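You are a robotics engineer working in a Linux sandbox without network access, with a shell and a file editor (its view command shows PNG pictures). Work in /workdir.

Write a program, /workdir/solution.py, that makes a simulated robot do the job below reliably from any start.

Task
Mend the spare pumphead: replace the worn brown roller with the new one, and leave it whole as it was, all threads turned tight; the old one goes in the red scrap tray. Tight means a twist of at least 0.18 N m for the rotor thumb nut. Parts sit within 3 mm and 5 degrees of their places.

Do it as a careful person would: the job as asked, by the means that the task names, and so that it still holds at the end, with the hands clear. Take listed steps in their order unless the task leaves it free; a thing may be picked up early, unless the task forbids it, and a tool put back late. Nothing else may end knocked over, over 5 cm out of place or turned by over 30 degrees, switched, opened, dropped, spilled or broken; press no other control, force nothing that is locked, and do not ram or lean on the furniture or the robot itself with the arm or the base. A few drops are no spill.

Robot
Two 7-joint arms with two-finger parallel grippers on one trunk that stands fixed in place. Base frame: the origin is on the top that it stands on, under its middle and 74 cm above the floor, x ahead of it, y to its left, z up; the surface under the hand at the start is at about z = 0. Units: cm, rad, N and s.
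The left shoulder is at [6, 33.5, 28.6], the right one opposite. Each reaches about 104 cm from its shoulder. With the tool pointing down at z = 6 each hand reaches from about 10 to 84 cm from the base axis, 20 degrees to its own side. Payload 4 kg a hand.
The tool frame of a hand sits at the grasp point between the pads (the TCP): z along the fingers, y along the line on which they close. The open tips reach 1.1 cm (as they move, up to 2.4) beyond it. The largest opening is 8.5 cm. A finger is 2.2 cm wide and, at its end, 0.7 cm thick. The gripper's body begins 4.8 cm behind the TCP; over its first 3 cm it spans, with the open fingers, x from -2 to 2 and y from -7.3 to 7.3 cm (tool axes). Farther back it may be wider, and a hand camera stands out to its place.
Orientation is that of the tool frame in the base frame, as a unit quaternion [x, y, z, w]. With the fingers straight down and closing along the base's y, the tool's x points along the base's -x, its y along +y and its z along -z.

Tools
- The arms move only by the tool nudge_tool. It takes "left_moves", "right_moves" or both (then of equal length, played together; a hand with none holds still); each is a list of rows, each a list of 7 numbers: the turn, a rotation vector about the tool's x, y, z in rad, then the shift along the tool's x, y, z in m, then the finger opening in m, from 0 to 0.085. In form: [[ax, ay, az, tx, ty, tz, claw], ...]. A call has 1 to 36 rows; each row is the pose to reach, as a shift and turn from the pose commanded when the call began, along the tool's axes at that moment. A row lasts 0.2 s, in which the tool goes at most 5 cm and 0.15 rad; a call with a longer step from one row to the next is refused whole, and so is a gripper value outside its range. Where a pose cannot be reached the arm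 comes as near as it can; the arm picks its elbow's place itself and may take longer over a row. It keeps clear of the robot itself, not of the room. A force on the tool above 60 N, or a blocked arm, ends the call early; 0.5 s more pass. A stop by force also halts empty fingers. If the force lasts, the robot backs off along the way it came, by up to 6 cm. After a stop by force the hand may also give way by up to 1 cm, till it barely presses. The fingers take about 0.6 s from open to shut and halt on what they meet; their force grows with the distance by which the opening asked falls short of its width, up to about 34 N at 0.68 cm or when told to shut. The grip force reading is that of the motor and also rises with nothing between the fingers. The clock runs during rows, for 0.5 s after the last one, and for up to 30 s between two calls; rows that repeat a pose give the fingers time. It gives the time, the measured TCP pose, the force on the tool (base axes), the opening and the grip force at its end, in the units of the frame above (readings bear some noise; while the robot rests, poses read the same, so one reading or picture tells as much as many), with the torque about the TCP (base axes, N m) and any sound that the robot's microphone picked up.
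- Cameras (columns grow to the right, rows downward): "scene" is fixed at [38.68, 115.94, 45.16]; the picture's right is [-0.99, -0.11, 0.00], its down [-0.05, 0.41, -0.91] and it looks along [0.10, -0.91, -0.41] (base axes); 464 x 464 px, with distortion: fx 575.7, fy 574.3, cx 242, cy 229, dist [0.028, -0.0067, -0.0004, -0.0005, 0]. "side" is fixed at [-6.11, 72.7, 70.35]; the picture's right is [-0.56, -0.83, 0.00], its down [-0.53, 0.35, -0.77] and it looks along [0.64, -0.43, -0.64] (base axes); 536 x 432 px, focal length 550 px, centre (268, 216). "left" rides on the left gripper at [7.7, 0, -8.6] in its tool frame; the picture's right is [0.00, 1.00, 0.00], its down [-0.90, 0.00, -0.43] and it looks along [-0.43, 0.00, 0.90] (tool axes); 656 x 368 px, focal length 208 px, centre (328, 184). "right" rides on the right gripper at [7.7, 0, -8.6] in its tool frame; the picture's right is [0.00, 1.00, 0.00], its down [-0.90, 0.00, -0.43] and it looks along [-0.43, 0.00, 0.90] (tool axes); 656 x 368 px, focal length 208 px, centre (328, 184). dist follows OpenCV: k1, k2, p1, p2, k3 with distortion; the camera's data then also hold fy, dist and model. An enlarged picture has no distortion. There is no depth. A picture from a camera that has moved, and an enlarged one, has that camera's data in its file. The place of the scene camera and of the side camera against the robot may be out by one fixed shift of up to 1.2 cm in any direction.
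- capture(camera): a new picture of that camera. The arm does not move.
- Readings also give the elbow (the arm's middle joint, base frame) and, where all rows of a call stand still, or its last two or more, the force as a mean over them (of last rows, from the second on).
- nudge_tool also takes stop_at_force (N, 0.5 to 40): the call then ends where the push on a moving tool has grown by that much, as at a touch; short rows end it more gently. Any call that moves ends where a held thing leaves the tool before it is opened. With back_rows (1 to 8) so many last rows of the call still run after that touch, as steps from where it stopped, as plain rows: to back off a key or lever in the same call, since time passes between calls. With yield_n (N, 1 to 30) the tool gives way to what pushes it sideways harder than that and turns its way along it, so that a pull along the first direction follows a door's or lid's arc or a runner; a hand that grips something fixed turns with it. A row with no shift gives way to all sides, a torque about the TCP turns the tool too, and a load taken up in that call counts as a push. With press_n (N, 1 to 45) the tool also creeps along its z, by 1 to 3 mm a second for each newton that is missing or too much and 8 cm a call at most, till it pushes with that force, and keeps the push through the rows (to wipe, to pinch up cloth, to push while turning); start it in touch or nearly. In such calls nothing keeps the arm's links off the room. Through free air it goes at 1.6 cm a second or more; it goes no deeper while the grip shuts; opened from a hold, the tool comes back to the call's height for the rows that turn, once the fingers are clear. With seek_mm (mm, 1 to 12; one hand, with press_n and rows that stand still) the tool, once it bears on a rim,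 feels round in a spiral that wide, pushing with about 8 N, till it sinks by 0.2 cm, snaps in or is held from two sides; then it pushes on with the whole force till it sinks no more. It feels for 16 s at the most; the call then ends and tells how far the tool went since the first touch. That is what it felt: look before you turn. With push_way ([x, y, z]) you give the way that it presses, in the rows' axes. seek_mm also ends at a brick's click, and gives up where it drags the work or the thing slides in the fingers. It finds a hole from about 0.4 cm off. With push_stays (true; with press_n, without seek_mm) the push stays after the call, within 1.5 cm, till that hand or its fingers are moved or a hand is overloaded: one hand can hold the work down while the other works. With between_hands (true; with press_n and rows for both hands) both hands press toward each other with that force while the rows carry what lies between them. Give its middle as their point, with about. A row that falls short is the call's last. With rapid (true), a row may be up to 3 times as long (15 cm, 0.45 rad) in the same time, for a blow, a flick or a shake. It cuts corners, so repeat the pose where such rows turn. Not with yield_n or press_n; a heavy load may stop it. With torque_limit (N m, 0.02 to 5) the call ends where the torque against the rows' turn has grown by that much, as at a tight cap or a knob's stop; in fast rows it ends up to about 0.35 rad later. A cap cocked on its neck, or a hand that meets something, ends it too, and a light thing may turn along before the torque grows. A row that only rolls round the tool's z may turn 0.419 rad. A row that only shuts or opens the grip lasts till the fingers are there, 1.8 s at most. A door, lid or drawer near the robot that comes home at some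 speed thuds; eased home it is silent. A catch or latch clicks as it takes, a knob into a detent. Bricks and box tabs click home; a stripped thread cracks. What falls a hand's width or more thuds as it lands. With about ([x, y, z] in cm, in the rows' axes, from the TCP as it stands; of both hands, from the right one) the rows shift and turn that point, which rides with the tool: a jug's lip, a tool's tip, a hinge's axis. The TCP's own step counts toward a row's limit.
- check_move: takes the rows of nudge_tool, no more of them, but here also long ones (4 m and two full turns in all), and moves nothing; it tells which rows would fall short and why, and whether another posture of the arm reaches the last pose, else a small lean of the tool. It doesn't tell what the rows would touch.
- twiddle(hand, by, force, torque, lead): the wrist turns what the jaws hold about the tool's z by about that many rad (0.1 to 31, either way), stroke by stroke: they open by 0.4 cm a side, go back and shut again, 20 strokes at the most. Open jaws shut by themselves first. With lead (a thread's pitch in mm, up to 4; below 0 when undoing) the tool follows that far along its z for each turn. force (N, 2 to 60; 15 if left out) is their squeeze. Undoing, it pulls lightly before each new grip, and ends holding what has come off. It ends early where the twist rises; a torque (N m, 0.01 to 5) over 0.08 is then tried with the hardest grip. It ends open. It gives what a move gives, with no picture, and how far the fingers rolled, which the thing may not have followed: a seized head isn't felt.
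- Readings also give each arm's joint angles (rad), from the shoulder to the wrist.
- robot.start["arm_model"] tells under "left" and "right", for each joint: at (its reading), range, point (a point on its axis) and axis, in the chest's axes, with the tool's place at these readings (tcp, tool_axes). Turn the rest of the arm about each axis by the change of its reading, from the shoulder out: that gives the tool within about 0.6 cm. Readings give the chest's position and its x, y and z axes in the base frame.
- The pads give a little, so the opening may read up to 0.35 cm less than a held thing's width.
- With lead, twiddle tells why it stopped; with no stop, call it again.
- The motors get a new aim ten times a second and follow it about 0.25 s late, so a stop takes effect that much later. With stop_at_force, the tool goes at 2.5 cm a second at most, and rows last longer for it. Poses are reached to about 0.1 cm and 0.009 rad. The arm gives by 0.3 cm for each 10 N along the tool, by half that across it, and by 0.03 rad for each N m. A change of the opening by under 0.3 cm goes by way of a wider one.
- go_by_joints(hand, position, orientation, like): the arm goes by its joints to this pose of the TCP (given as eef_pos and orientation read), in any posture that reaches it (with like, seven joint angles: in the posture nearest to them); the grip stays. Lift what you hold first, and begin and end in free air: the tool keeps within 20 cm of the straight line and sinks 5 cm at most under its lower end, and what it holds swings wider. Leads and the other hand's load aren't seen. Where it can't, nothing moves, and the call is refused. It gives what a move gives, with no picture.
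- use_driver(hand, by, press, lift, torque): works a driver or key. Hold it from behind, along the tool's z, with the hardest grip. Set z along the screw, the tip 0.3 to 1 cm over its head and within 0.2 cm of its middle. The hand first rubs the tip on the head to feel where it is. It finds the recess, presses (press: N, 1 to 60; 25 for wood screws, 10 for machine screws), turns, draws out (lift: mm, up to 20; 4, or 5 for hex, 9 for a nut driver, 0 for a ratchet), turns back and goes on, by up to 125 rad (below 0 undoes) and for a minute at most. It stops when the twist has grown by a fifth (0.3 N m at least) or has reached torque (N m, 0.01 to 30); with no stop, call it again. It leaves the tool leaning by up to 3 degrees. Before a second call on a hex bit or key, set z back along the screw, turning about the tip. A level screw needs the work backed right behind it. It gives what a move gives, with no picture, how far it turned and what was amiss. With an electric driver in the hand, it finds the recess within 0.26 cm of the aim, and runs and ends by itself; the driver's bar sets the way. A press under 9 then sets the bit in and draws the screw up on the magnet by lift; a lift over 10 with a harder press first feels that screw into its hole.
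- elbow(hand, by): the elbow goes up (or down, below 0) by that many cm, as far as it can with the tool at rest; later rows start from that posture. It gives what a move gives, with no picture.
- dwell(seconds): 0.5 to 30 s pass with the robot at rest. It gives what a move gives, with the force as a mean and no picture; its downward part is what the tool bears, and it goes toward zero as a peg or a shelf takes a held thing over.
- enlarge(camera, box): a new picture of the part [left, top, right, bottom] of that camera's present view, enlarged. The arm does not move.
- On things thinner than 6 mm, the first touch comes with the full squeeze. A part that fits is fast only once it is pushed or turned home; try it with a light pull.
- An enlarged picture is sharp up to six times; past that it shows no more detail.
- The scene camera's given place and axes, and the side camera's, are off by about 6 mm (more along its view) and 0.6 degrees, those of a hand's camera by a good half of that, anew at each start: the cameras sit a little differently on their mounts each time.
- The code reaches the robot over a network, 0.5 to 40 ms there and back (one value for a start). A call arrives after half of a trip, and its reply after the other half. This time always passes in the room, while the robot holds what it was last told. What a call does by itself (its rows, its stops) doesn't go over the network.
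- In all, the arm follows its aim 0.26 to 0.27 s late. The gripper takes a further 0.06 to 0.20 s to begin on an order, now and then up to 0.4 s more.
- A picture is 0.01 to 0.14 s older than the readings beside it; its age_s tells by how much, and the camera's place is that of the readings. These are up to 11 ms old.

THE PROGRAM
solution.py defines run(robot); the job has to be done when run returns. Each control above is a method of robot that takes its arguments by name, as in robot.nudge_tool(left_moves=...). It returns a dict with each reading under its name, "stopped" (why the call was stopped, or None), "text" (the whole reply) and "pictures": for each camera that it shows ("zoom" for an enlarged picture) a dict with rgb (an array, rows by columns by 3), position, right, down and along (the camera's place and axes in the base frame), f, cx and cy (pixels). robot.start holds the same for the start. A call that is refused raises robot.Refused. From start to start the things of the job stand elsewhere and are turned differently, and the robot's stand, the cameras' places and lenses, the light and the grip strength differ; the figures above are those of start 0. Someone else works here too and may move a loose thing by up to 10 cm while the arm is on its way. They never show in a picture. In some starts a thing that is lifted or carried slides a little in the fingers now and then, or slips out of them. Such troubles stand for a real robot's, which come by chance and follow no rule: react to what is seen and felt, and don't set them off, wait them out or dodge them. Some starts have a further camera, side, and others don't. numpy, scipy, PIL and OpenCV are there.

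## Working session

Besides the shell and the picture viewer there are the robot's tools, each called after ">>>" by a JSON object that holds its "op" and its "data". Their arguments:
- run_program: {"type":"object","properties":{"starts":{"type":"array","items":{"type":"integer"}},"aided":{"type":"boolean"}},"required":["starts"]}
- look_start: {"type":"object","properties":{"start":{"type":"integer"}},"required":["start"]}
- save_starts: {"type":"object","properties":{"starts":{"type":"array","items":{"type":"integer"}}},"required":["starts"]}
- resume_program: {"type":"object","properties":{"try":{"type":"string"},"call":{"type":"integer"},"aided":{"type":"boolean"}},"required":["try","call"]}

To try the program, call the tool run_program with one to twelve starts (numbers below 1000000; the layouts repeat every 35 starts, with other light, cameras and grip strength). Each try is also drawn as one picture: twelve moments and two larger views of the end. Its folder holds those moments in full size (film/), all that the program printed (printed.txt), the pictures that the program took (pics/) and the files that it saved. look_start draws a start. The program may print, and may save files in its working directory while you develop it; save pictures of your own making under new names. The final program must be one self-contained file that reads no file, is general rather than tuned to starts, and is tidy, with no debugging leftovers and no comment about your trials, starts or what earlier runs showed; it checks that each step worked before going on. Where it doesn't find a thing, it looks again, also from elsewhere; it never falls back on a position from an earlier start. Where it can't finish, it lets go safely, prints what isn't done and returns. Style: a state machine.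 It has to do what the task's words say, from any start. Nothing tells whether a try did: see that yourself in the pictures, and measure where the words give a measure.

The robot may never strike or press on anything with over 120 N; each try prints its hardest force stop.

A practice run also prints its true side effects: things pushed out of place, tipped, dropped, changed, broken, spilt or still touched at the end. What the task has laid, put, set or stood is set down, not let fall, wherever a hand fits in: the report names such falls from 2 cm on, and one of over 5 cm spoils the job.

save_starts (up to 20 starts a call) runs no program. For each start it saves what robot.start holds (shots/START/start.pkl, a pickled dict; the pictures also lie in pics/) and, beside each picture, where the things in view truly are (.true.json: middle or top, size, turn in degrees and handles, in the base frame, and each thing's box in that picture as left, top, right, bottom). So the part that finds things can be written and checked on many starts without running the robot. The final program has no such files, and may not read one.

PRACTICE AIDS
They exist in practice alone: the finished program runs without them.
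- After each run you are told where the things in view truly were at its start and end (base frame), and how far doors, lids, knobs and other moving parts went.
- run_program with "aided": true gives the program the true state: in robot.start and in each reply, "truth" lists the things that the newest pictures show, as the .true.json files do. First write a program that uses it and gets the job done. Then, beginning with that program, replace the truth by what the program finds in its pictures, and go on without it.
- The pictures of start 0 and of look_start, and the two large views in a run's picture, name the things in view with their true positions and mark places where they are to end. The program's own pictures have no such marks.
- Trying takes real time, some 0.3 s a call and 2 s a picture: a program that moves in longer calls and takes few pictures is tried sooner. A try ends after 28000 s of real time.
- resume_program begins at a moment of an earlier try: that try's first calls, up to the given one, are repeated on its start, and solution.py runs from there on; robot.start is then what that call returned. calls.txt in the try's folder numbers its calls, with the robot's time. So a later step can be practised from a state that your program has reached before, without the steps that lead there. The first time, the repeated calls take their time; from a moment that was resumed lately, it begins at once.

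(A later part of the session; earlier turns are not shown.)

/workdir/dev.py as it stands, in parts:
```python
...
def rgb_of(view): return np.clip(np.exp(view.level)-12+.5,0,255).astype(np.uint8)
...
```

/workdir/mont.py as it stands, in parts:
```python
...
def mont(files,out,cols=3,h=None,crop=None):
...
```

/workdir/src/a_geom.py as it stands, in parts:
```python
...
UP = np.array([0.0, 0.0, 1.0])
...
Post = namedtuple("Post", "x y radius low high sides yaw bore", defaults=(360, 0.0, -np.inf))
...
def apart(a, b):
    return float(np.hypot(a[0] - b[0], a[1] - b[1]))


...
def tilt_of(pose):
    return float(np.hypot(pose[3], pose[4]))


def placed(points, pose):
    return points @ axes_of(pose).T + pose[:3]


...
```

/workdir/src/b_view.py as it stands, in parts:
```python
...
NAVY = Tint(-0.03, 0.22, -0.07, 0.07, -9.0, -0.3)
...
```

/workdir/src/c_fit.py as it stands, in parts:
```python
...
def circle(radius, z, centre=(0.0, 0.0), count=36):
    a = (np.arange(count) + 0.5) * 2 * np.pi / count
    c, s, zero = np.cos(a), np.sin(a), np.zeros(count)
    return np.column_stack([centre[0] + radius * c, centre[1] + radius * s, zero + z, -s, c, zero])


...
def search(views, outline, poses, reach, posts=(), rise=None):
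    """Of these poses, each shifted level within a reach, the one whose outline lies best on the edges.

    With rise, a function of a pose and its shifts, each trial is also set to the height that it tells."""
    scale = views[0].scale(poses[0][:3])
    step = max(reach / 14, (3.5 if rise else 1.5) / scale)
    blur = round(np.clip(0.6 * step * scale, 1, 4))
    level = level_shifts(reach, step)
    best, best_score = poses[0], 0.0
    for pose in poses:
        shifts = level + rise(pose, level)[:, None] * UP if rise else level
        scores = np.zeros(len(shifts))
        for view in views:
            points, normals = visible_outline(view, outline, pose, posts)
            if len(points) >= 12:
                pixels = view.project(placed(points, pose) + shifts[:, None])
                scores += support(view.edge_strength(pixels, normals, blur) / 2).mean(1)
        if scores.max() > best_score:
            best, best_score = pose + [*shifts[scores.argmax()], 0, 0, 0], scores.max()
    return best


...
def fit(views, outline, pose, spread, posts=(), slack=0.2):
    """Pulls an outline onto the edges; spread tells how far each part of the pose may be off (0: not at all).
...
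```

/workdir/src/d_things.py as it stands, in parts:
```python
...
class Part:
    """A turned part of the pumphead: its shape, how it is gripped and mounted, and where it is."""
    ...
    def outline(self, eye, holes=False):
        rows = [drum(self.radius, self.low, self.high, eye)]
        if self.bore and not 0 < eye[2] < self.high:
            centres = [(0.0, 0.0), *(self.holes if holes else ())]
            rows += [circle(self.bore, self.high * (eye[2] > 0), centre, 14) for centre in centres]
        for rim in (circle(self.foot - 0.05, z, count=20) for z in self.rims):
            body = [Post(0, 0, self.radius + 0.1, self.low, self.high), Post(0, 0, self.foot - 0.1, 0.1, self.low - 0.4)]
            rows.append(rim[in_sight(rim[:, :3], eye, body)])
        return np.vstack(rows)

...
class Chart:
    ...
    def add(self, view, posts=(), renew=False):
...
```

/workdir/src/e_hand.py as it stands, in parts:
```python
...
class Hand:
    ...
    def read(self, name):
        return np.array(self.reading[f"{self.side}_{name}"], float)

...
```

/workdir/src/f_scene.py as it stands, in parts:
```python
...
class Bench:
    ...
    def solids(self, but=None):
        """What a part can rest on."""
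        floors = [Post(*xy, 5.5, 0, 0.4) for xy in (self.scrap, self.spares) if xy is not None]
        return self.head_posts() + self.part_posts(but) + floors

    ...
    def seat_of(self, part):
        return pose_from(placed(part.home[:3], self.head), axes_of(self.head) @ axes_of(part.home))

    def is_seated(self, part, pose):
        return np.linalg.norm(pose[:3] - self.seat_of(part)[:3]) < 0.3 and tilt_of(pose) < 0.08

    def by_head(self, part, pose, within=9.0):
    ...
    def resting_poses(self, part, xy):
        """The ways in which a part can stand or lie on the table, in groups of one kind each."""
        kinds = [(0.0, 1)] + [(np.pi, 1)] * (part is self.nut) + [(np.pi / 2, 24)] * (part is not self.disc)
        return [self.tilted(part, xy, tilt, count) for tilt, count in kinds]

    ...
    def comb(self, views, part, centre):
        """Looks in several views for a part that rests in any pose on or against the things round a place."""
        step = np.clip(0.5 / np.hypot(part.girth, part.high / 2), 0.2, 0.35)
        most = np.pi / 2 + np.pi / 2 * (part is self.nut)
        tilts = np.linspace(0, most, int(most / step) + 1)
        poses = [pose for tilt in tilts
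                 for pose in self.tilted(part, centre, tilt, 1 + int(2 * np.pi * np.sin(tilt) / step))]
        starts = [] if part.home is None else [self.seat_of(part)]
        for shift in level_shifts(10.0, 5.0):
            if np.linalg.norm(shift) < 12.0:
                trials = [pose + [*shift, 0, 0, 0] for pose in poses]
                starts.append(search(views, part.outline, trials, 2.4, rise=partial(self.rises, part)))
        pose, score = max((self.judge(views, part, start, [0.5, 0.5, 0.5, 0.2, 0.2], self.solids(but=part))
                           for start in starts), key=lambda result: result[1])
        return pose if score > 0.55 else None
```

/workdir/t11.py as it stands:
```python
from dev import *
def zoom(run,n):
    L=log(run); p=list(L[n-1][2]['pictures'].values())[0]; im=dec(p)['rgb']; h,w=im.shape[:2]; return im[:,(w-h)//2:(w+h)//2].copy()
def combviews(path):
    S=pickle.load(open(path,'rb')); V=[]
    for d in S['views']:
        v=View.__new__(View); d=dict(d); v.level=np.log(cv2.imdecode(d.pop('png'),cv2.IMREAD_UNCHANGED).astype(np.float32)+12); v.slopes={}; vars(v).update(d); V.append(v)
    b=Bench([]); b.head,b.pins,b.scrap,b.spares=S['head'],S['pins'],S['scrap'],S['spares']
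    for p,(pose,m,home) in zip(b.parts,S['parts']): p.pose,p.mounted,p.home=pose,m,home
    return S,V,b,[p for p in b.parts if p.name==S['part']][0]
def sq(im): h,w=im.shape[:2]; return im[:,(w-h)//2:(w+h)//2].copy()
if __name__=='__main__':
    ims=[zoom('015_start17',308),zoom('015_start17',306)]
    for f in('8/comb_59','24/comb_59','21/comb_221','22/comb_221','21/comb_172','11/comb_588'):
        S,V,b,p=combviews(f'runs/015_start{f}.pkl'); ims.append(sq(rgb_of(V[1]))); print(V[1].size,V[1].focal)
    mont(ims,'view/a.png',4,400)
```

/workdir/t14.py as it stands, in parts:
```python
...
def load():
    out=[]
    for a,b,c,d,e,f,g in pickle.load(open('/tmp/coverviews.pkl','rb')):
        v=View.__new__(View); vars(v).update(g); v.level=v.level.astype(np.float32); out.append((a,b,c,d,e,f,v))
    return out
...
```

```bash
cd /workdir; for s in 13 17; do echo "--- $s"; grep -nE 'drill|comb|!!|found|choose|nudge' runs/015_start$s/notes.txt | head -34 | cut -c1-200; done
```

```text
--- 13
14:  32   41.1    choose right [ 42.92 -17.44  12.7    3.47   0.  ] polar [40.08 -0.07] of 24
15:  36   46.7   nudge_tool {} [42.93, -17.48, 12.6] F [0.1, 1.0, 0.3] w 2.74 j7 -0.17  pop 
18:  38   48.2    choose right [ 38.5  -36.5    9.8    2.95   0.  ] polar [32.69 -0.09] of 24
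19:  38   48.2    drill at 4.47
20:  39   51.7   nudge_tool {} [42.35, -26.67, 20.34] F [0.1, 1.0, -0.7] w 0.00 j7 -0.11   DRILL: the held thing left the tool
21:  39   51.7 !! Trouble('the right hand did not get to its place (DRILL: the held thing left the tool)')
34:  61   75.3    comb cover [ 42.54 -18.83   4.91   0.4   -0.19  -0.69] mid [ 41.03 -21.94  12.13] true [41.8, -20.6, 9.0] tilt 26 cpu 160.38
35:  61   75.3 == found cover right [ 41.03 -21.94  12.13] tilt 25.57 true [41.8, -20.6, 9.0] tilt 26
37:  62   75.3    choose right [ 41.07 -22.49  13.42   4.79   0.4 ] polar [36.63  1.35] of 180
38:  66  111.1   nudge_tool {'stop_at_force': 6} [41.2, -22.45, 13.79] F [0.8, -1.3, 1.5] w 4.40 j7 1.69   stopped in row 8 (right hand): touch
39:  66  111.1 !! Trouble('the fingers met something over the cover')
54:  90  135.0    comb cover [ 42.51 -18.73   4.93   0.41  -0.18  -0.69] mid [ 41.09 -21.91  12.13] true [41.8, -20.6, 9.0] tilt 25 cpu 168.65
55:  90  135.0 == found cover right [ 41.09 -21.91  12.13] tilt 25.83 true [41.8, -20.6, 9.0] tilt 25
57:  91  135.0    choose right [ 40.65 -22.23  13.43   3.77   0.4 ] polar [36.3   0.33] of 180
58:  95  172.3   nudge_tool {'stop_at_force': 6} [40.62, -22.18, 13.83] F [-0.5, -0.2, 1.4] w 4.42 j7 0.70   stopped in row 8 (right hand): touch
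59:  95  172.3 !! Trouble('the fingers met something over the cover')
72: 118  198.0    comb cover [ 42.45 -18.76   4.88   0.4   -0.19  -0.69] mid [ 40.94 -21.83  12.11] true [41.7, -20.5, 9.0] tilt 25 cpu 191.64
73: 118  198.0 == found cover right [ 40.94 -21.83  12.11] tilt 25.31 true [41.7, -20.5, 9.0] tilt 25
75: 119  198.0    choose right [ 40.98 -22.38  13.41   1.64  -0.4 ] polar [36.57 -1.8 ] of 180
76: 124  239.2   nudge_tool {'stop_at_force': 6} [41.01, -22.35, 13.8] F [-1.0, 0.4, 0.5] w 4.41 j7 -0.99   stopped in row 8 (right hand): touch
77: 124  239.2 !! Trouble('the fingers met something over the cover')
84: 145  266.6    comb cover [ 42.34 -18.77   4.85   0.39  -0.19  -0.69] mid [ 40.87 -21.78  12.12] true [41.6, -20.5, 9.0] tilt 25 cpu 176.19
85: 145  266.6 == found cover right [ 40.87 -21.78  12.12] tilt 24.77 true [41.6, -20.5, 9.0] tilt 25
87: 146  266.6    choose right [ 40.63 -22.28  13.43   1.12  -0.4 ] polar [36.26 -2.33] of 180
90: 155  311.6    choose right [ 38.43 -36.47   9.67   2.69   0.04] polar [32.63 -0.35] of 24
91: 158  318.9   nudge_tool {'stop_at_force': 3} [38.46, -36.42, 9.6] F [-0.2, -0.6, 0.1] w 2.76 j7 -0.24   stopped in row 9 (right hand): touch
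95: 161  322.6 == found cover right [ 38.35 -36.42   8.  ] tilt 0.00 true [38.5, -36.5, 4.6] tilt 0
98: 165  325.5    choose right [ 42.92 -17.44  10.5    3.21   0.  ] polar [40.08 -0.33] of 24
105: 180  521.3    choose right [ 56.   -27.01   2.9    5.05   0.  ] polar [50.37  1.78] of 24
106: 180  521.3    drill at 8.99
107: 181  526.3   nudge_tool {} [52.09, -23.34, 5.88] F [-0.5, -0.2, -0.2] w 0.00 j7 1.80   DRILL: the held thing left the tool
108: 181  526.3 !! Trouble('the right hand did not get to its place (DRILL: the held thing left the tool)')
114: 187  533.3 == found thumb nut right [ 51.93 -22.5    1.2 ] tilt 0.00 true [52.1, -22.7, 0.9] tilt 180
117: 191  535.7    choose right [ 42.92 -17.44   9.25   5.3    0.  ] polar [40.08  1.76] of 24
--- 17
14:  32   35.8    choose right [ 42.94 -33.46  12.7    3.24   0.  ] polar [36.94  0.11] of 24
16:  38   43.6   nudge_tool {'stop_at_force': 20} [43.01, -33.35, 14.68] F [0.1, -0.3, -1.2] w 2.75 j7 0.44  pop 
18:  39   43.6    choose right [ 32.41 -50.96   9.93   2.72  -0.  ] polar [31.93  0.17] of 24
19:  39   43.6    drill at 3.67
20:  40   47.0   nudge_tool {} [39.87, -41.52, 20.49] F [-0.9, -0.8, 0.9] w 0.01 j7 0.40   DRILL: the held thing left the tool
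21:  40   47.0 !! Trouble('the right hand did not get to its place (DRILL: the held thing left the tool)')
34:  62   70.0    comb cover [ 44.21 -34.08   4.85   0.4    0.19   0.41] mid [ 45.7  -37.16  12.08] true [45.0, -36.0, 8.9] tilt 24 cpu 162.38
35:  62   70.0 == found cover right [ 45.7  -37.16  12.08] tilt 25.32 true [45.0, -36.0, 8.9] tilt 24
37:  63   70.0    choose right [ 45.81 -37.71  13.39   4.9    0.4 ] polar [40.08  1.88] of 180
38:  67  105.3   nudge_tool {'stop_at_force': 6} [45.79, -37.59, 13.78] F [-0.8, 0.0, 1.9] w 4.49 j7 2.52   stopped in row 8 (right hand): touch
39:  67  105.3 !! Trouble('the fingers met something over the cover')
48:  88  127.5    comb cover [ 44.18 -34.07   4.91   0.4    0.2    0.41] mid [ 45.7  -37.2   12.12] true [45.0, -36.0, 8.9] tilt 24 cpu 169.33
49:  88  127.5 == found cover right [ 45.7  -37.2   12.12] tilt 25.75 true [45.0, -36.0, 8.9] tilt 24
51:  89  127.5    choose right [ 46.15 -37.5   13.41   2.55  -0.4 ] polar [40.39 -0.48] of 180
54:  96  169.0    choose right [ 46.03 -13.5    9.9    3.07  -0.01] polar [44.52 -0.53] of 24
55:  99  175.8   nudge_tool {'stop_at_force': 3} [46.1, -13.41, 10.1] F [0.4, 0.0, -1.0] w 2.88 j7 0.00   stopped in row 7 (right hand): touch
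59: 102  179.5 == found cover right [ 45.9  -12.95   8.  ] tilt 0.00 true [46.0, -13.0, 4.6] tilt 0
62: 106  182.2    choose right [ 42.94 -33.46  10.5    2.71   0.  ] polar [36.94 -0.41] of 24
69: 120  378.2    choose right [ 58.52 -29.6    2.9    4.89   0.  ] polar [52.62  1.68] of 24
70: 123  386.5   nudge_tool {'stop_at_force': 3} [58.49, -29.57, 2.75] F [0.0, 0.0, 0.8] w 2.57 j7 1.19   stopped in row 10 (right hand): touch
75: 126  390.0 == found thumb nut right [ 58.36 -29.55   1.2 ] tilt 0.00 true [58.5, -29.6, 0.9] tilt 0
78: 130  392.8    choose right [ 42.94 -33.46   9.25   4.81   0.  ] polar [36.94  1.68] of 24
81: 137  401.6    choose right [ 53.5  -22.49   2.76   5.07   0.  ] polar [48.64  1.71] of 24
82: 137  401.6    drill at 3.84
83: 138  404.6   nudge_tool {} [49.39, -27.82, 10.16] F [0.5, 0.1, 0.1] w 0.01 j7 1.19   DRILL: the held thing left the tool
84: 138  404.6 !! Trouble('the right hand did not get to its place (DRILL: the held thing left the tool)')
87: 156  426.8    comb collar [ 42.93 -33.41   6.61   0.05   0.06   0.62] mid [ 42.97 -33.43   7.21] true [43.1, -33.5, 7.2] tilt 0 cpu 32.26
88: 156  426.8 == found collar right [ 42.97 -33.43   7.21] tilt 4.62 true [43.1, -33.5, 7.2] tilt 0
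90: 157  426.8    choose right [ 42.97 -33.43   9.26   4.85   0.  ] polar [36.96  1.72] of 432
93: 164  465.8    choose right [ 34.54 -47.4    2.8    4.32  -0.06] polar [31.96  1.65] of 24
94: 167  472.3   nudge_tool {'stop_at_force': 3} [34.55, -47.49, 2.72] F [0.1, -0.9, 1.0] w 2.20 j7 0.92   stopped in row 9 (right hand): touch
98: 170  475.8 == found collar right [ 34.39 -47.62   0.6 ] tilt 0.00 true [34.5, -47.6, 0.6] tilt 0
102: 175  478.7    choose right [ 42.94 -33.46   8.1    4.81   0.  ] polar [36.94  1.68] of 6
105: 183  489.4    choose right [ 41.51 -55.98   2.29   4.28   0.  ] polar [42.29  1.72] of 24
```

```bash
cd /workdir; for s in 14 22; do echo "--- $s"; grep -E 'drill|comb|!!|found|choose|nudge' runs/015_start$s/notes.txt | awk '/drill/{c++} {print}' | grep -A22 -m1 -E 'comb disc' | cut -c1-200; done; ls runs/015*/comb_*.pkl | wc -l
```

```text
--- 14
 213  530.1    comb disc [34.97  0.41  0.84 -0.23 -0.22  0.71] mid [34.91  0.47  1.13] true [34.8, 0.5, 1.2] tilt 19 cpu 114.02
 213  530.1 == found disc right [34.91  0.47  1.13] tilt 18.23 true [34.8, 0.5, 1.2] tilt 19
 214  530.1    choose right [34.91  0.77  3.27  4.69 -0.2 ] polar [44.47  0.68] of 92
 220  572.3 !! Trouble('the disc is not in the fingers')
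 232  591.0    comb disc [32.71  0.56 -0.09  0.01  0.01  0.76] mid [32.71  0.55  0.21] true [32.6, 0.5, 0.3] tilt 0 cpu 112.99
 232  591.0 == found disc right [32.71  0.55  0.21] tilt 0.88 true [32.6, 0.5, 0.3] tilt 0
 233  591.0    choose right [32.71  0.55  2.1   2.86  0.  ] polar [42.89 -1.18] of 4
 241  631.9    choose right [16.89 15.    2.4   3.12  0.01] polar [49.23 -1.37] of 24
 244  638.6   nudge_tool {'stop_at_force': 3} [16.89, 15.07, 2.11] F [0.0, -0.6, -0.4] w 5.54 j7 -1.34   stopped in row 9 (right hand): touch
 247  642.3 == found disc right [17.07 15.06  0.3 ] tilt 0.00 true [16.9, 15.1, 0.3] tilt 0
 253  647.1    choose right [39.42 -6.18  7.    3.9   0.  ] polar [42.85  0.08] of 2
 259  658.0    choose right [ 40.37 -35.31   3.7    3.11  -0.  ] polar [34.45  0.04] of 24
 259  658.0    drill at 1.14
 263  666.0   nudge_tool {'stop_at_force': 3} [40.47, -35.33, 3.9] F [-1.1, -0.4, -0.3] w 2.00 j7 0.16   stopped in row 10 (right hand): touch
 266  669.7 == found worn roller right [ 40.55 -35.36   1.6 ] tilt 0.00 true [40.4, -35.4, 1.6] tilt 0
 268  669.7    choose right [ 49.82 -10.72   3.5    2.88   0.  ] polar [49.16 -0.73] of 362
 277  682.5    choose right [39.42 -6.18  6.94  3.9   0.  ] polar [42.86  0.08] of 2
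 277  682.5    drill at 7.72
 278  686.2   nudge_tool {} [42.06, -7.01, 11.17] F [-0.8, 0.0, -0.2] w 0.00 j7 -0.19   DRILL: the held thing left the tool
 278  686.2 !! Trouble('the right hand did not get to its place (DRILL: the held thing left the tool)')
 284  690.8 == found new roller right [ 48.59 -13.12   0.97] tilt 89.10 true [48.5, -13.1, 1.0] tilt 90
 285  690.8    choose right [ 48.16 -12.08   2.78   1.96   0.6 ] polar [47.07 -1.64] of 122
 296  704.4    choose right [ 45.88 -15.36   2.83   4.05  -0.78] polar [43.62  0.5 ] of 24
--- 22
 185  416.8    comb disc [ 52.95 -32.66   0.87  -0.22   0.27   0.63] mid [ 53.03 -32.6    1.15] true [52.9, -32.7, 1.3] tilt 21 cpu 110.98
 185  416.8 == found disc right [ 53.03 -32.6    1.15] tilt 19.98 true [52.9, -32.7, 1.3] tilt 21
 186  416.8    choose right [ 53.07 -32.3    2.62   4.59  -0.2 ] polar [47.05  1.44] of 128
 193  456.4 !! Trouble('the disc is not in the fingers')
 221  486.6    comb disc None mid None true [52.9, -30.4, 2.8] tilt 90 cpu 111.56
 261  557.3 !! Trouble('the disc is nowhere to be seen')
 288  587.6    comb disc [ 43.86 -44.3    3.41  -0.9    1.34   1.41] mid [ 44.11 -44.14   3.4 ] true [52.9, -30.4, 2.8] tilt 90 cpu 76.20
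 288  587.6 == found disc left [ 44.11 -44.14   3.4 ] tilt 92.35 true [52.9, -30.4, 2.8] tilt 90
 291  624.2    choose right [ 43.4  -44.61   4.63   3.73   0.6 ] polar [39.15  0.89] of 132
 301  640.0 !! Trouble('the disc is not in the fingers')
 327  668.3    comb disc [ 45.75 -43.87   3.46   0.61  -0.96   3.7 ] mid [ 45.52 -44.02   3.58] true [52.9, -30.4, 2.8] tilt 90 cpu 99.48
 327  668.3 == found disc right [ 45.52 -44.02   3.58] tilt 65.13 true [52.9, -30.4, 2.8] tilt 90
 328  668.3    choose right [ 45.27 -44.18   5.05   0.57  -0.2 ] polar [40.81 -2.3 ] of 46
 335  713.3 !! Trouble('the disc is not in the fingers')
 337  715.3   nudge_tool {'stop_at_force': 20} [45.23, -44.26, 5.66] F [-0.3, -0.2, -0.4] w 0.00 j7 -1.45   stopped in row 3 (right hand): the held thing left the tool
 362  742.3    comb disc None mid None true [52.9, -30.4, 2.8] tilt 90 cpu 91.60
 402  812.4 !! Trouble('the disc is nowhere to be seen')
55
```

```bash
cd /workdir; cat > t19.py <<'EOF'
from t11 import *
import os
cv2.setNumThreads(1)
from multiprocessing import Pool
H={'cover':4.55,'thumb nut':.85,'collar':.6,'disc':.3,'new roller':1.2,'worn roller':1.2}
def one(f):
    S,V,b,part=combviews(f); R=[]; j=b.judge; b.judge=lambda *a:R.append(j(*a)) or R[-1]
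    t0=time.process_time(); r=b.comb(V,part,S['centre']); t=S['truth']
    R.sort(key=lambda x:-x[1]); c=lambda p:placed(H[part.name]*UP,p)
    right=[s for p,s in R if np.linalg.norm(c(p)-t['centre'])<.5]; wrong=[s for p,s in R if np.linalg.norm(c(p)-t['centre'])>=.5]
    return f"{f[14:-4]:16s} {part.name:12s} true d {apart(t['centre'],b.head):4.1f} z {t['centre'][2]:4.1f} tilt {t['tilt']:3d} | right {max(right+[0]):.2f} wrong {max(wrong+[0]):.2f} | best err {np.linalg.norm(c(R[0][0])-t['centre']):5.2f} tilt {np.degrees(tilt_of(R[0][0])):4.0f} cpu {time.process_time()-t0:.0f}"
if __name__=='__main__':
    F=[];seen=set()
    for f in sorted(glob.glob('runs/0*/comb_*.pkl'),key=lambda f:(f.split('/')[1],int(f.split('_')[-1][:-4]))):
        S=pickle.load(open(f,'rb')); t=S['truth']
        if t is None or apart(t['centre'],S['centre'])>12 or t['centre'][2]<0 or f[5:8] not in sys.argv[1:]: continue
        key=(f.split('/')[1],S['part'],tuple(np.round(np.array(t['centre'])/2)))
        if key not in seen: seen.add(key); F.append(f)
    print(len(F),flush=True)
    with Pool(2) as p:
        for l in p.imap(one,F): print(l,flush=True)
EOF
OMP_NUM_THREADS=1 OPENBLAS_NUM_THREADS=1 timeout 3000 python t19.py 015 016 017 > /tmp/comb0.txt 2>&1; cat /tmp/comb0.txt
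```

```text
Still running in the background as job /tmp/bash_jobs.1000/9ea9779b3f6e (pid 4194).
```

```bash
cat /tmp/comb0.txt; cd /workdir; grep -n "rims" src/d_things.py
```

```text
24
11/comb_56       cover        true d  3.4 z  9.0 tilt  26 | right 0.66 wrong 0.23 | best err  0.30 tilt   25 cpu 144
11/comb_168      collar       true d  0.0 z  7.2 tilt   0 | right 0.87 wrong 0.15 | best err  0.05 tilt    4 cpu 28
11/comb_222      disc         true d  8.3 z  1.8 tilt  33 | right 0.92 wrong 0.47 | best err  0.12 tilt   32 cpu 95
11/comb_306      disc         true d 10.7 z  0.3 tilt   0 | right 0.73 wrong 0.46 | best err  0.10 tilt    1 cpu 101
11/comb_466      thumb nut    true d 23.8 z  1.1 tilt  42 | right 0.75 wrong 0.37 | best err  0.49 tilt  154 cpu 47
11/comb_588      cover        true d 10.9 z  5.3 tilt  10 | right 0.73 wrong 0.27 | best err  0.22 tilt   12 cpu 179
13/comb_61       cover        true d  3.3 z  9.0 tilt  26 | right 0.81 wrong 0.24 | best err  0.16 tilt   25 cpu 149
14/comb_60       cover        true d  3.3 z  9.1 tilt  26 | right 0.84 wrong 0.35 | best err  0.17 tilt   25 cpu 144
14/comb_173      collar       true d  0.2 z  7.2 tilt   0 | right 0.90 wrong 0.16 | best err  0.19 tilt    4 cpu 30
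14/comb_213      disc         true d  8.7 z  1.2 tilt  19 | right 0.94 wrong 0.69 | best err  0.13 tilt   18 cpu 93
14/comb_232      disc         true d  9.7 z  0.3 tilt   0 | right 0.96 wrong 0.58 | best err  0.15 tilt    1 cpu 81
14/comb_368      collar       true d  8.6 z  0.6 tilt 180 | right 0.93 wrong 0.15 | best err  0.22 tilt    3 cpu 24
17/comb_62       cover        true d  3.3 z  8.9 tilt  24 | right 0.65 wrong 0.43 | best err  0.15 tilt   25 cpu 136
17/comb_156      collar       true d  0.2 z  7.2 tilt   0 | right 0.85 wrong 0.19 | best err  0.15 tilt    5 cpu 25
17/comb_211      disc         true d  8.7 z  1.3 tilt  21 | right 0.94 wrong 0.55 | best err  0.11 tilt   21 cpu 88
21/comb_83       thumb nut    true d 10.0 z  1.3 tilt  90 | right 0.64 wrong 0.51 | best err  0.26 tilt  100 cpu 48
21/comb_172      disc         true d  2.2 z  6.3 tilt  55 | right 0.67 wrong 0.45 | best err  0.17 tilt   54 cpu 87
21/comb_221      worn roller  true d  2.1 z  4.5 tilt  89 | right 0.60 wrong 0.40 | best err  0.25 tilt   73 cpu 32
22/comb_68       cover        true d  0.2 z  7.7 tilt   0 | right 0.91 wrong 0.33 | best err  0.20 tilt    0 cpu 136
22/comb_185      disc         true d  9.1 z  1.3 tilt  21 | right 0.92 wrong 0.68 | best err  0.23 tilt   20 cpu 87
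22/comb_221      disc         true d 11.4 z  2.8 tilt  90 | right 0.38 wrong 0.53 | best err  0.57 tilt   81 cpu 83
24/comb_59       cover        true d  1.9 z  8.2 tilt  10 | right 0.00 wrong 0.35 | best err  0.69 tilt   14 cpu 140
8/comb_59        cover        true d  3.2 z  9.0 tilt  25 | right 0.60 wrong 0.30 | best err  0.25 tilt   25 cpu 146
27/comb_120      disc         true d  0.1 z  6.3 tilt   0 | right 0.91 wrong 0.57 | best err  0.08 tilt    0 cpu 85
10:    def __init__(self, name, tint, drum, grip, seat, entry, foot=None, bore=0.35, holes=(), rims=()):
16:        self.bore, self.holes, self.rims = bore, holes, rims
29:        for rim in (circle(self.foot - 0.05, z, count=20) for z in self.rims):
62:    return (Part("cover", NAVY, (1.4, 7.1, 8.93), grip=9.7, seat=3.0, entry=4.0, foot=4.75, bore=0.0, rims=(0.0, 6.82)),
```

```bash
cd /workdir; cat > t20.py <<'EOF'
from t11 import *
ims=[]
for f in sys.argv[1:]:
    S,V,b,p=combviews(f'runs/{f}.pkl'); ims+=[sq(rgb_of(v)) for v in V]; print(S['truth'],b.head,S['centre'])
mont(ims,'view/a.png',3,400)
EOF
python t20.py 015_start22/comb_221 015_start24/comb_59 015_start21/comb_221
```

```text
{'name': 'rotor disc', 'centre': [52.9, -30.4, 2.8], 'size': [5.6, 5.6, 0.6], 'yaw': 83.0, 'tilt': 90, 'foot_top_z': [-0.6, 6.2]} [ 50.426 -41.478   0.      0.      0.      0.68 ] [ 50.426 -41.478   0.      0.      0.      0.68 ]
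{'name': 'clear rotor cover', 'centre': [32.0, -8.0, 8.2], 'size': [9.5, 9.5, 9.1], 'yaw': 137.0, 'tilt': 10, 'foot_top_z': [2.9, 13.5]} [33.374 -9.291  0.     0.     0.    -0.772] [33.374 -9.291  0.     0.     0.    -0.772]
{'name': 'worn brown roller', 'centre': [48.3, -25.0, 4.5], 'size': [2.0, 2.0, 2.4], 'yaw': 84.0, 'tilt': 89, 'foot_top_z': [3.2, 5.7]} [ 46.205 -25.267   0.      0.      0.     -0.616] [ 46.205 -25.267   0.      0.      0.     -0.616]
```

View /workdir/view/a.png

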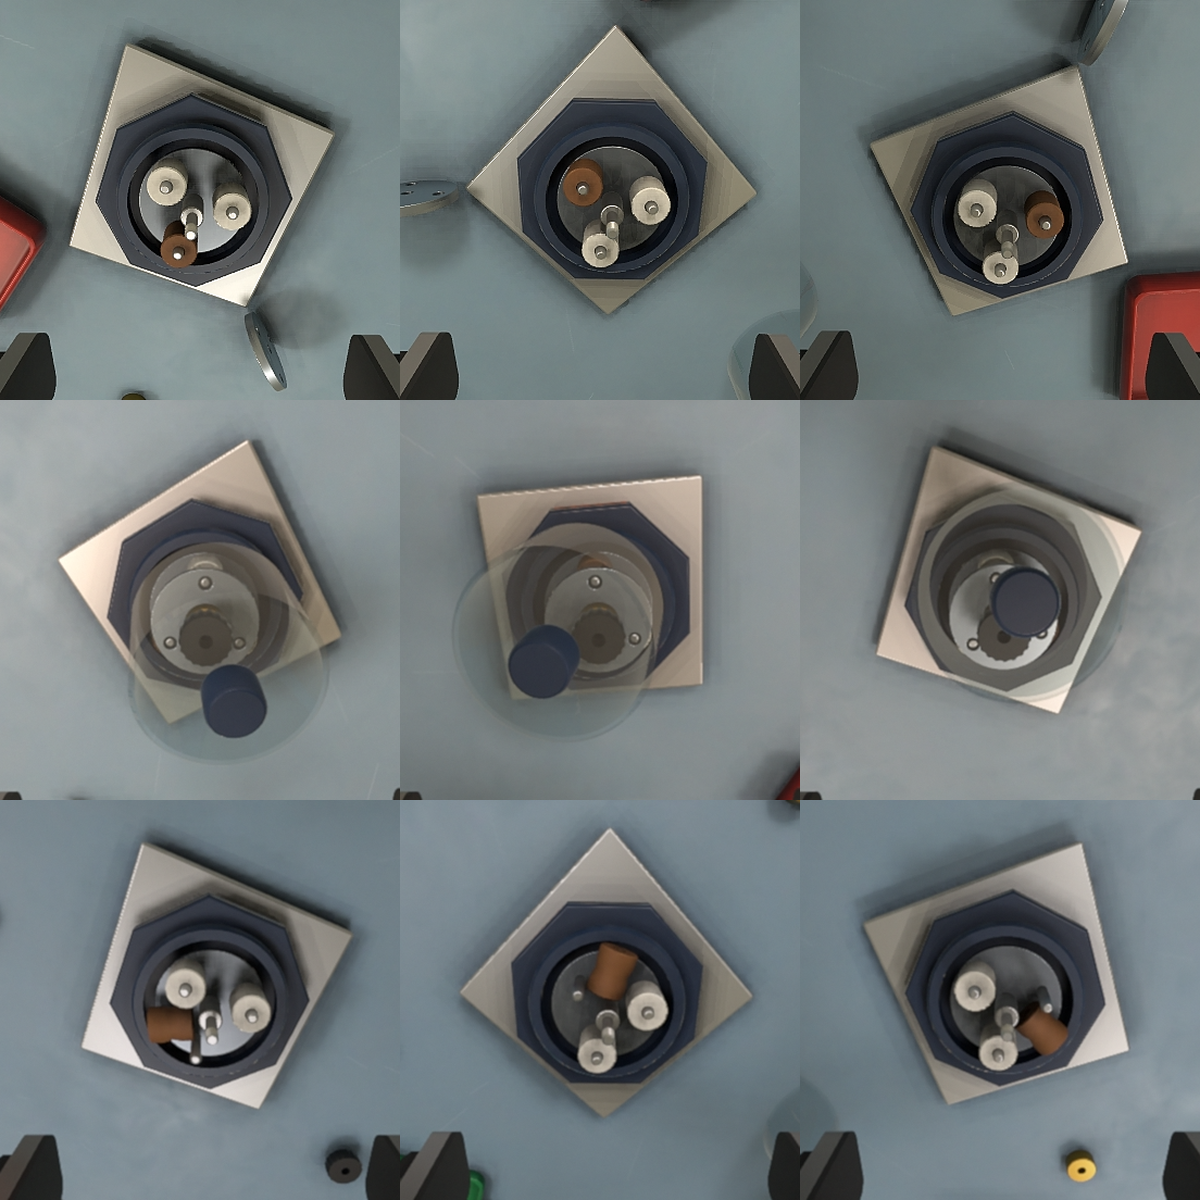

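```bash
cd /workdir; python - <<'EOF'
def sub(p,a,b):
    s=open(p).read(); assert s.count(a)==1,(p,a,s.count(a)); open(p,'w').write(s.replace(a,b))
sub('src/d_things.py','''        for rim in (circle(self.foot - 0.05, z, count=20) for z in self.rims):
            body = [Post(0, 0, self.radius + 0.1, self.low, self.high), Post(0, 0, self.foot - 0.1, 0.1, self.low - 0.4)]
''','''        body = [Post(0, 0, self.radius + 0.1, self.low, self.high), Post(0, 0, self.foot - 0.1, 0.1, self.low - 0.4)]
        for rim in (circle(self.foot - 0.05, z, count=20) for z in self.rims):
''')
sub('src/d_things.py','''    return (Part("cover", NAVY, (1.4, 7.1, 8.93), grip=9.7, seat=3.0, entry=4.0, foot=4.75, bore=0.0, rims=(0.0, 6.82)),''','''    return (Part("cover", NAVY, (1.4, 7.1, 8.93), grip=9.7, seat=3.0, entry=4.0, foot=4.75, bore=0, rims=(0, 6.82)),''')
sub('src/f_scene.py','''        return np.linalg.norm(pose[:3] - self.seat_of(part)[:3]) < 0.3 and tilt_of(pose) < 0.08
''','''        return np.linalg.norm(pose[:3] - self.seat_of(part)[:3]) < 0.3 and tilt_of(pose) * part.girth < 0.2
''')
sub('src/f_scene.py','''[(np.pi / 2, 24)] * (part is not self.disc)''','''[(np.pi / 2, 24)]''')
sub('src/c_fit.py','''    step = max(reach / 14, (3.5 if rise else 1.5) / scale)
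''','''    step = max(reach / 14, (4.5 if rise else 1.5) / scale)
''')
sub('src/f_scene.py','''                starts.append(search(views, part.outline, trials, 2.4, rise=partial(self.rises, part)))
''','''                start = search(views, part.outline, trials, 2.4, rise=partial(self.rises, part))
                starts.append(fit(views, part.outline, start, [1, 1, 1, 0.3, 0.3, 0], self.solids(but=part), 0.5)[0])
''')
EOF
OMP_NUM_THREADS=1 OPENBLAS_NUM_THREADS=1 timeout 3000 python t19.py 015 016 017 > /tmp/comb1.txt 2>&1; cat /tmp/comb1.txt
```

```text
Still running in the background as job /tmp/bash_jobs.1000/79d5548a9ef0 (pid 4556).
```

```bash
cat /tmp/comb1.txt
```

```text
24
11/comb_56       cover        true d  3.4 z  9.0 tilt  26 | right 0.82 wrong 0.20 | best err  0.09 tilt   25 cpu 93
11/comb_168      collar       true d  0.0 z  7.2 tilt   0 | right 0.87 wrong 0.22 | best err  0.05 tilt    4 cpu 19
11/comb_222      disc         true d  8.3 z  1.8 tilt  33 | right 0.93 wrong 0.44 | best err  0.13 tilt   32 cpu 63
11/comb_306      disc         true d 10.7 z  0.3 tilt   0 | right 0.73 wrong 0.62 | best err  0.10 tilt    1 cpu 63
11/comb_466      thumb nut    true d 23.8 z  1.1 tilt  42 | right 0.94 wrong 0.40 | best err  0.17 tilt   42 cpu 30
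11/comb_588      cover        true d 10.9 z  5.3 tilt  10 | right 0.79 wrong 0.26 | best err  0.11 tilt   10 cpu 108
13/comb_61       cover        true d  3.3 z  9.0 tilt  26 | right 0.77 wrong 0.26 | best err  0.18 tilt   25 cpu 92
14/comb_60       cover        true d  3.3 z  9.1 tilt  26 | right 0.85 wrong 0.57 | best err  0.17 tilt   26 cpu 95
14/comb_173      collar       true d  0.2 z  7.2 tilt   0 | right 0.90 wrong 0.14 | best err  0.19 tilt    6 cpu 18
14/comb_213      disc         true d  8.7 z  1.2 tilt  19 | right 0.94 wrong 0.44 | best err  0.13 tilt   18 cpu 66
14/comb_232      disc         true d  9.7 z  0.3 tilt   0 | right 0.96 wrong 0.49 | best err  0.15 tilt    1 cpu 73
14/comb_368      collar       true d  8.6 z  0.6 tilt 180 | right 0.92 wrong 0.18 | best err  0.27 tilt    3 cpu 22
17/comb_62       cover        true d  3.3 z  8.9 tilt  24 | right 0.78 wrong 0.28 | best err  0.15 tilt   24 cpu 104
17/comb_156      collar       true d  0.2 z  7.2 tilt   0 | right 0.85 wrong 0.16 | best err  0.15 tilt    5 cpu 21
17/comb_211      disc         true d  8.7 z  1.3 tilt  21 | right 0.94 wrong 0.47 | best err  0.11 tilt   21 cpu 63
21/comb_83       thumb nut    true d 10.0 z  1.3 tilt  90 | right 0.00 wrong 0.53 | best err  7.80 tilt   94 cpu 34
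21/comb_172      disc         true d  2.2 z  6.3 tilt  55 | right 0.67 wrong 0.50 | best err  0.17 tilt   54 cpu 62
21/comb_221      worn roller  true d  2.1 z  4.5 tilt  89 | right 0.66 wrong 0.16 | best err  0.31 tilt   78 cpu 22
22/comb_68       cover        true d  0.2 z  7.7 tilt   0 | right 0.91 wrong 0.32 | best err  0.20 tilt    0 cpu 93
22/comb_185      disc         true d  9.1 z  1.3 tilt  21 | right 0.92 wrong 0.68 | best err  0.23 tilt   20 cpu 63
22/comb_221      disc         true d 11.4 z  2.8 tilt  90 | right 0.00 wrong 0.55 | best err 15.38 tilt   66 cpu 59
24/comb_59       cover        true d  1.9 z  8.2 tilt  10 | right 0.76 wrong 0.26 | best err  0.11 tilt   10 cpu 87
8/comb_59        cover        true d  3.2 z  9.0 tilt  25 | right 0.75 wrong 0.25 | best err  0.13 tilt   24 cpu 89
27/comb_120      disc         true d  0.1 z  6.3 tilt   0 | right 0.91 wrong 0.65 | best err  0.08 tilt    0 cpu 59
```

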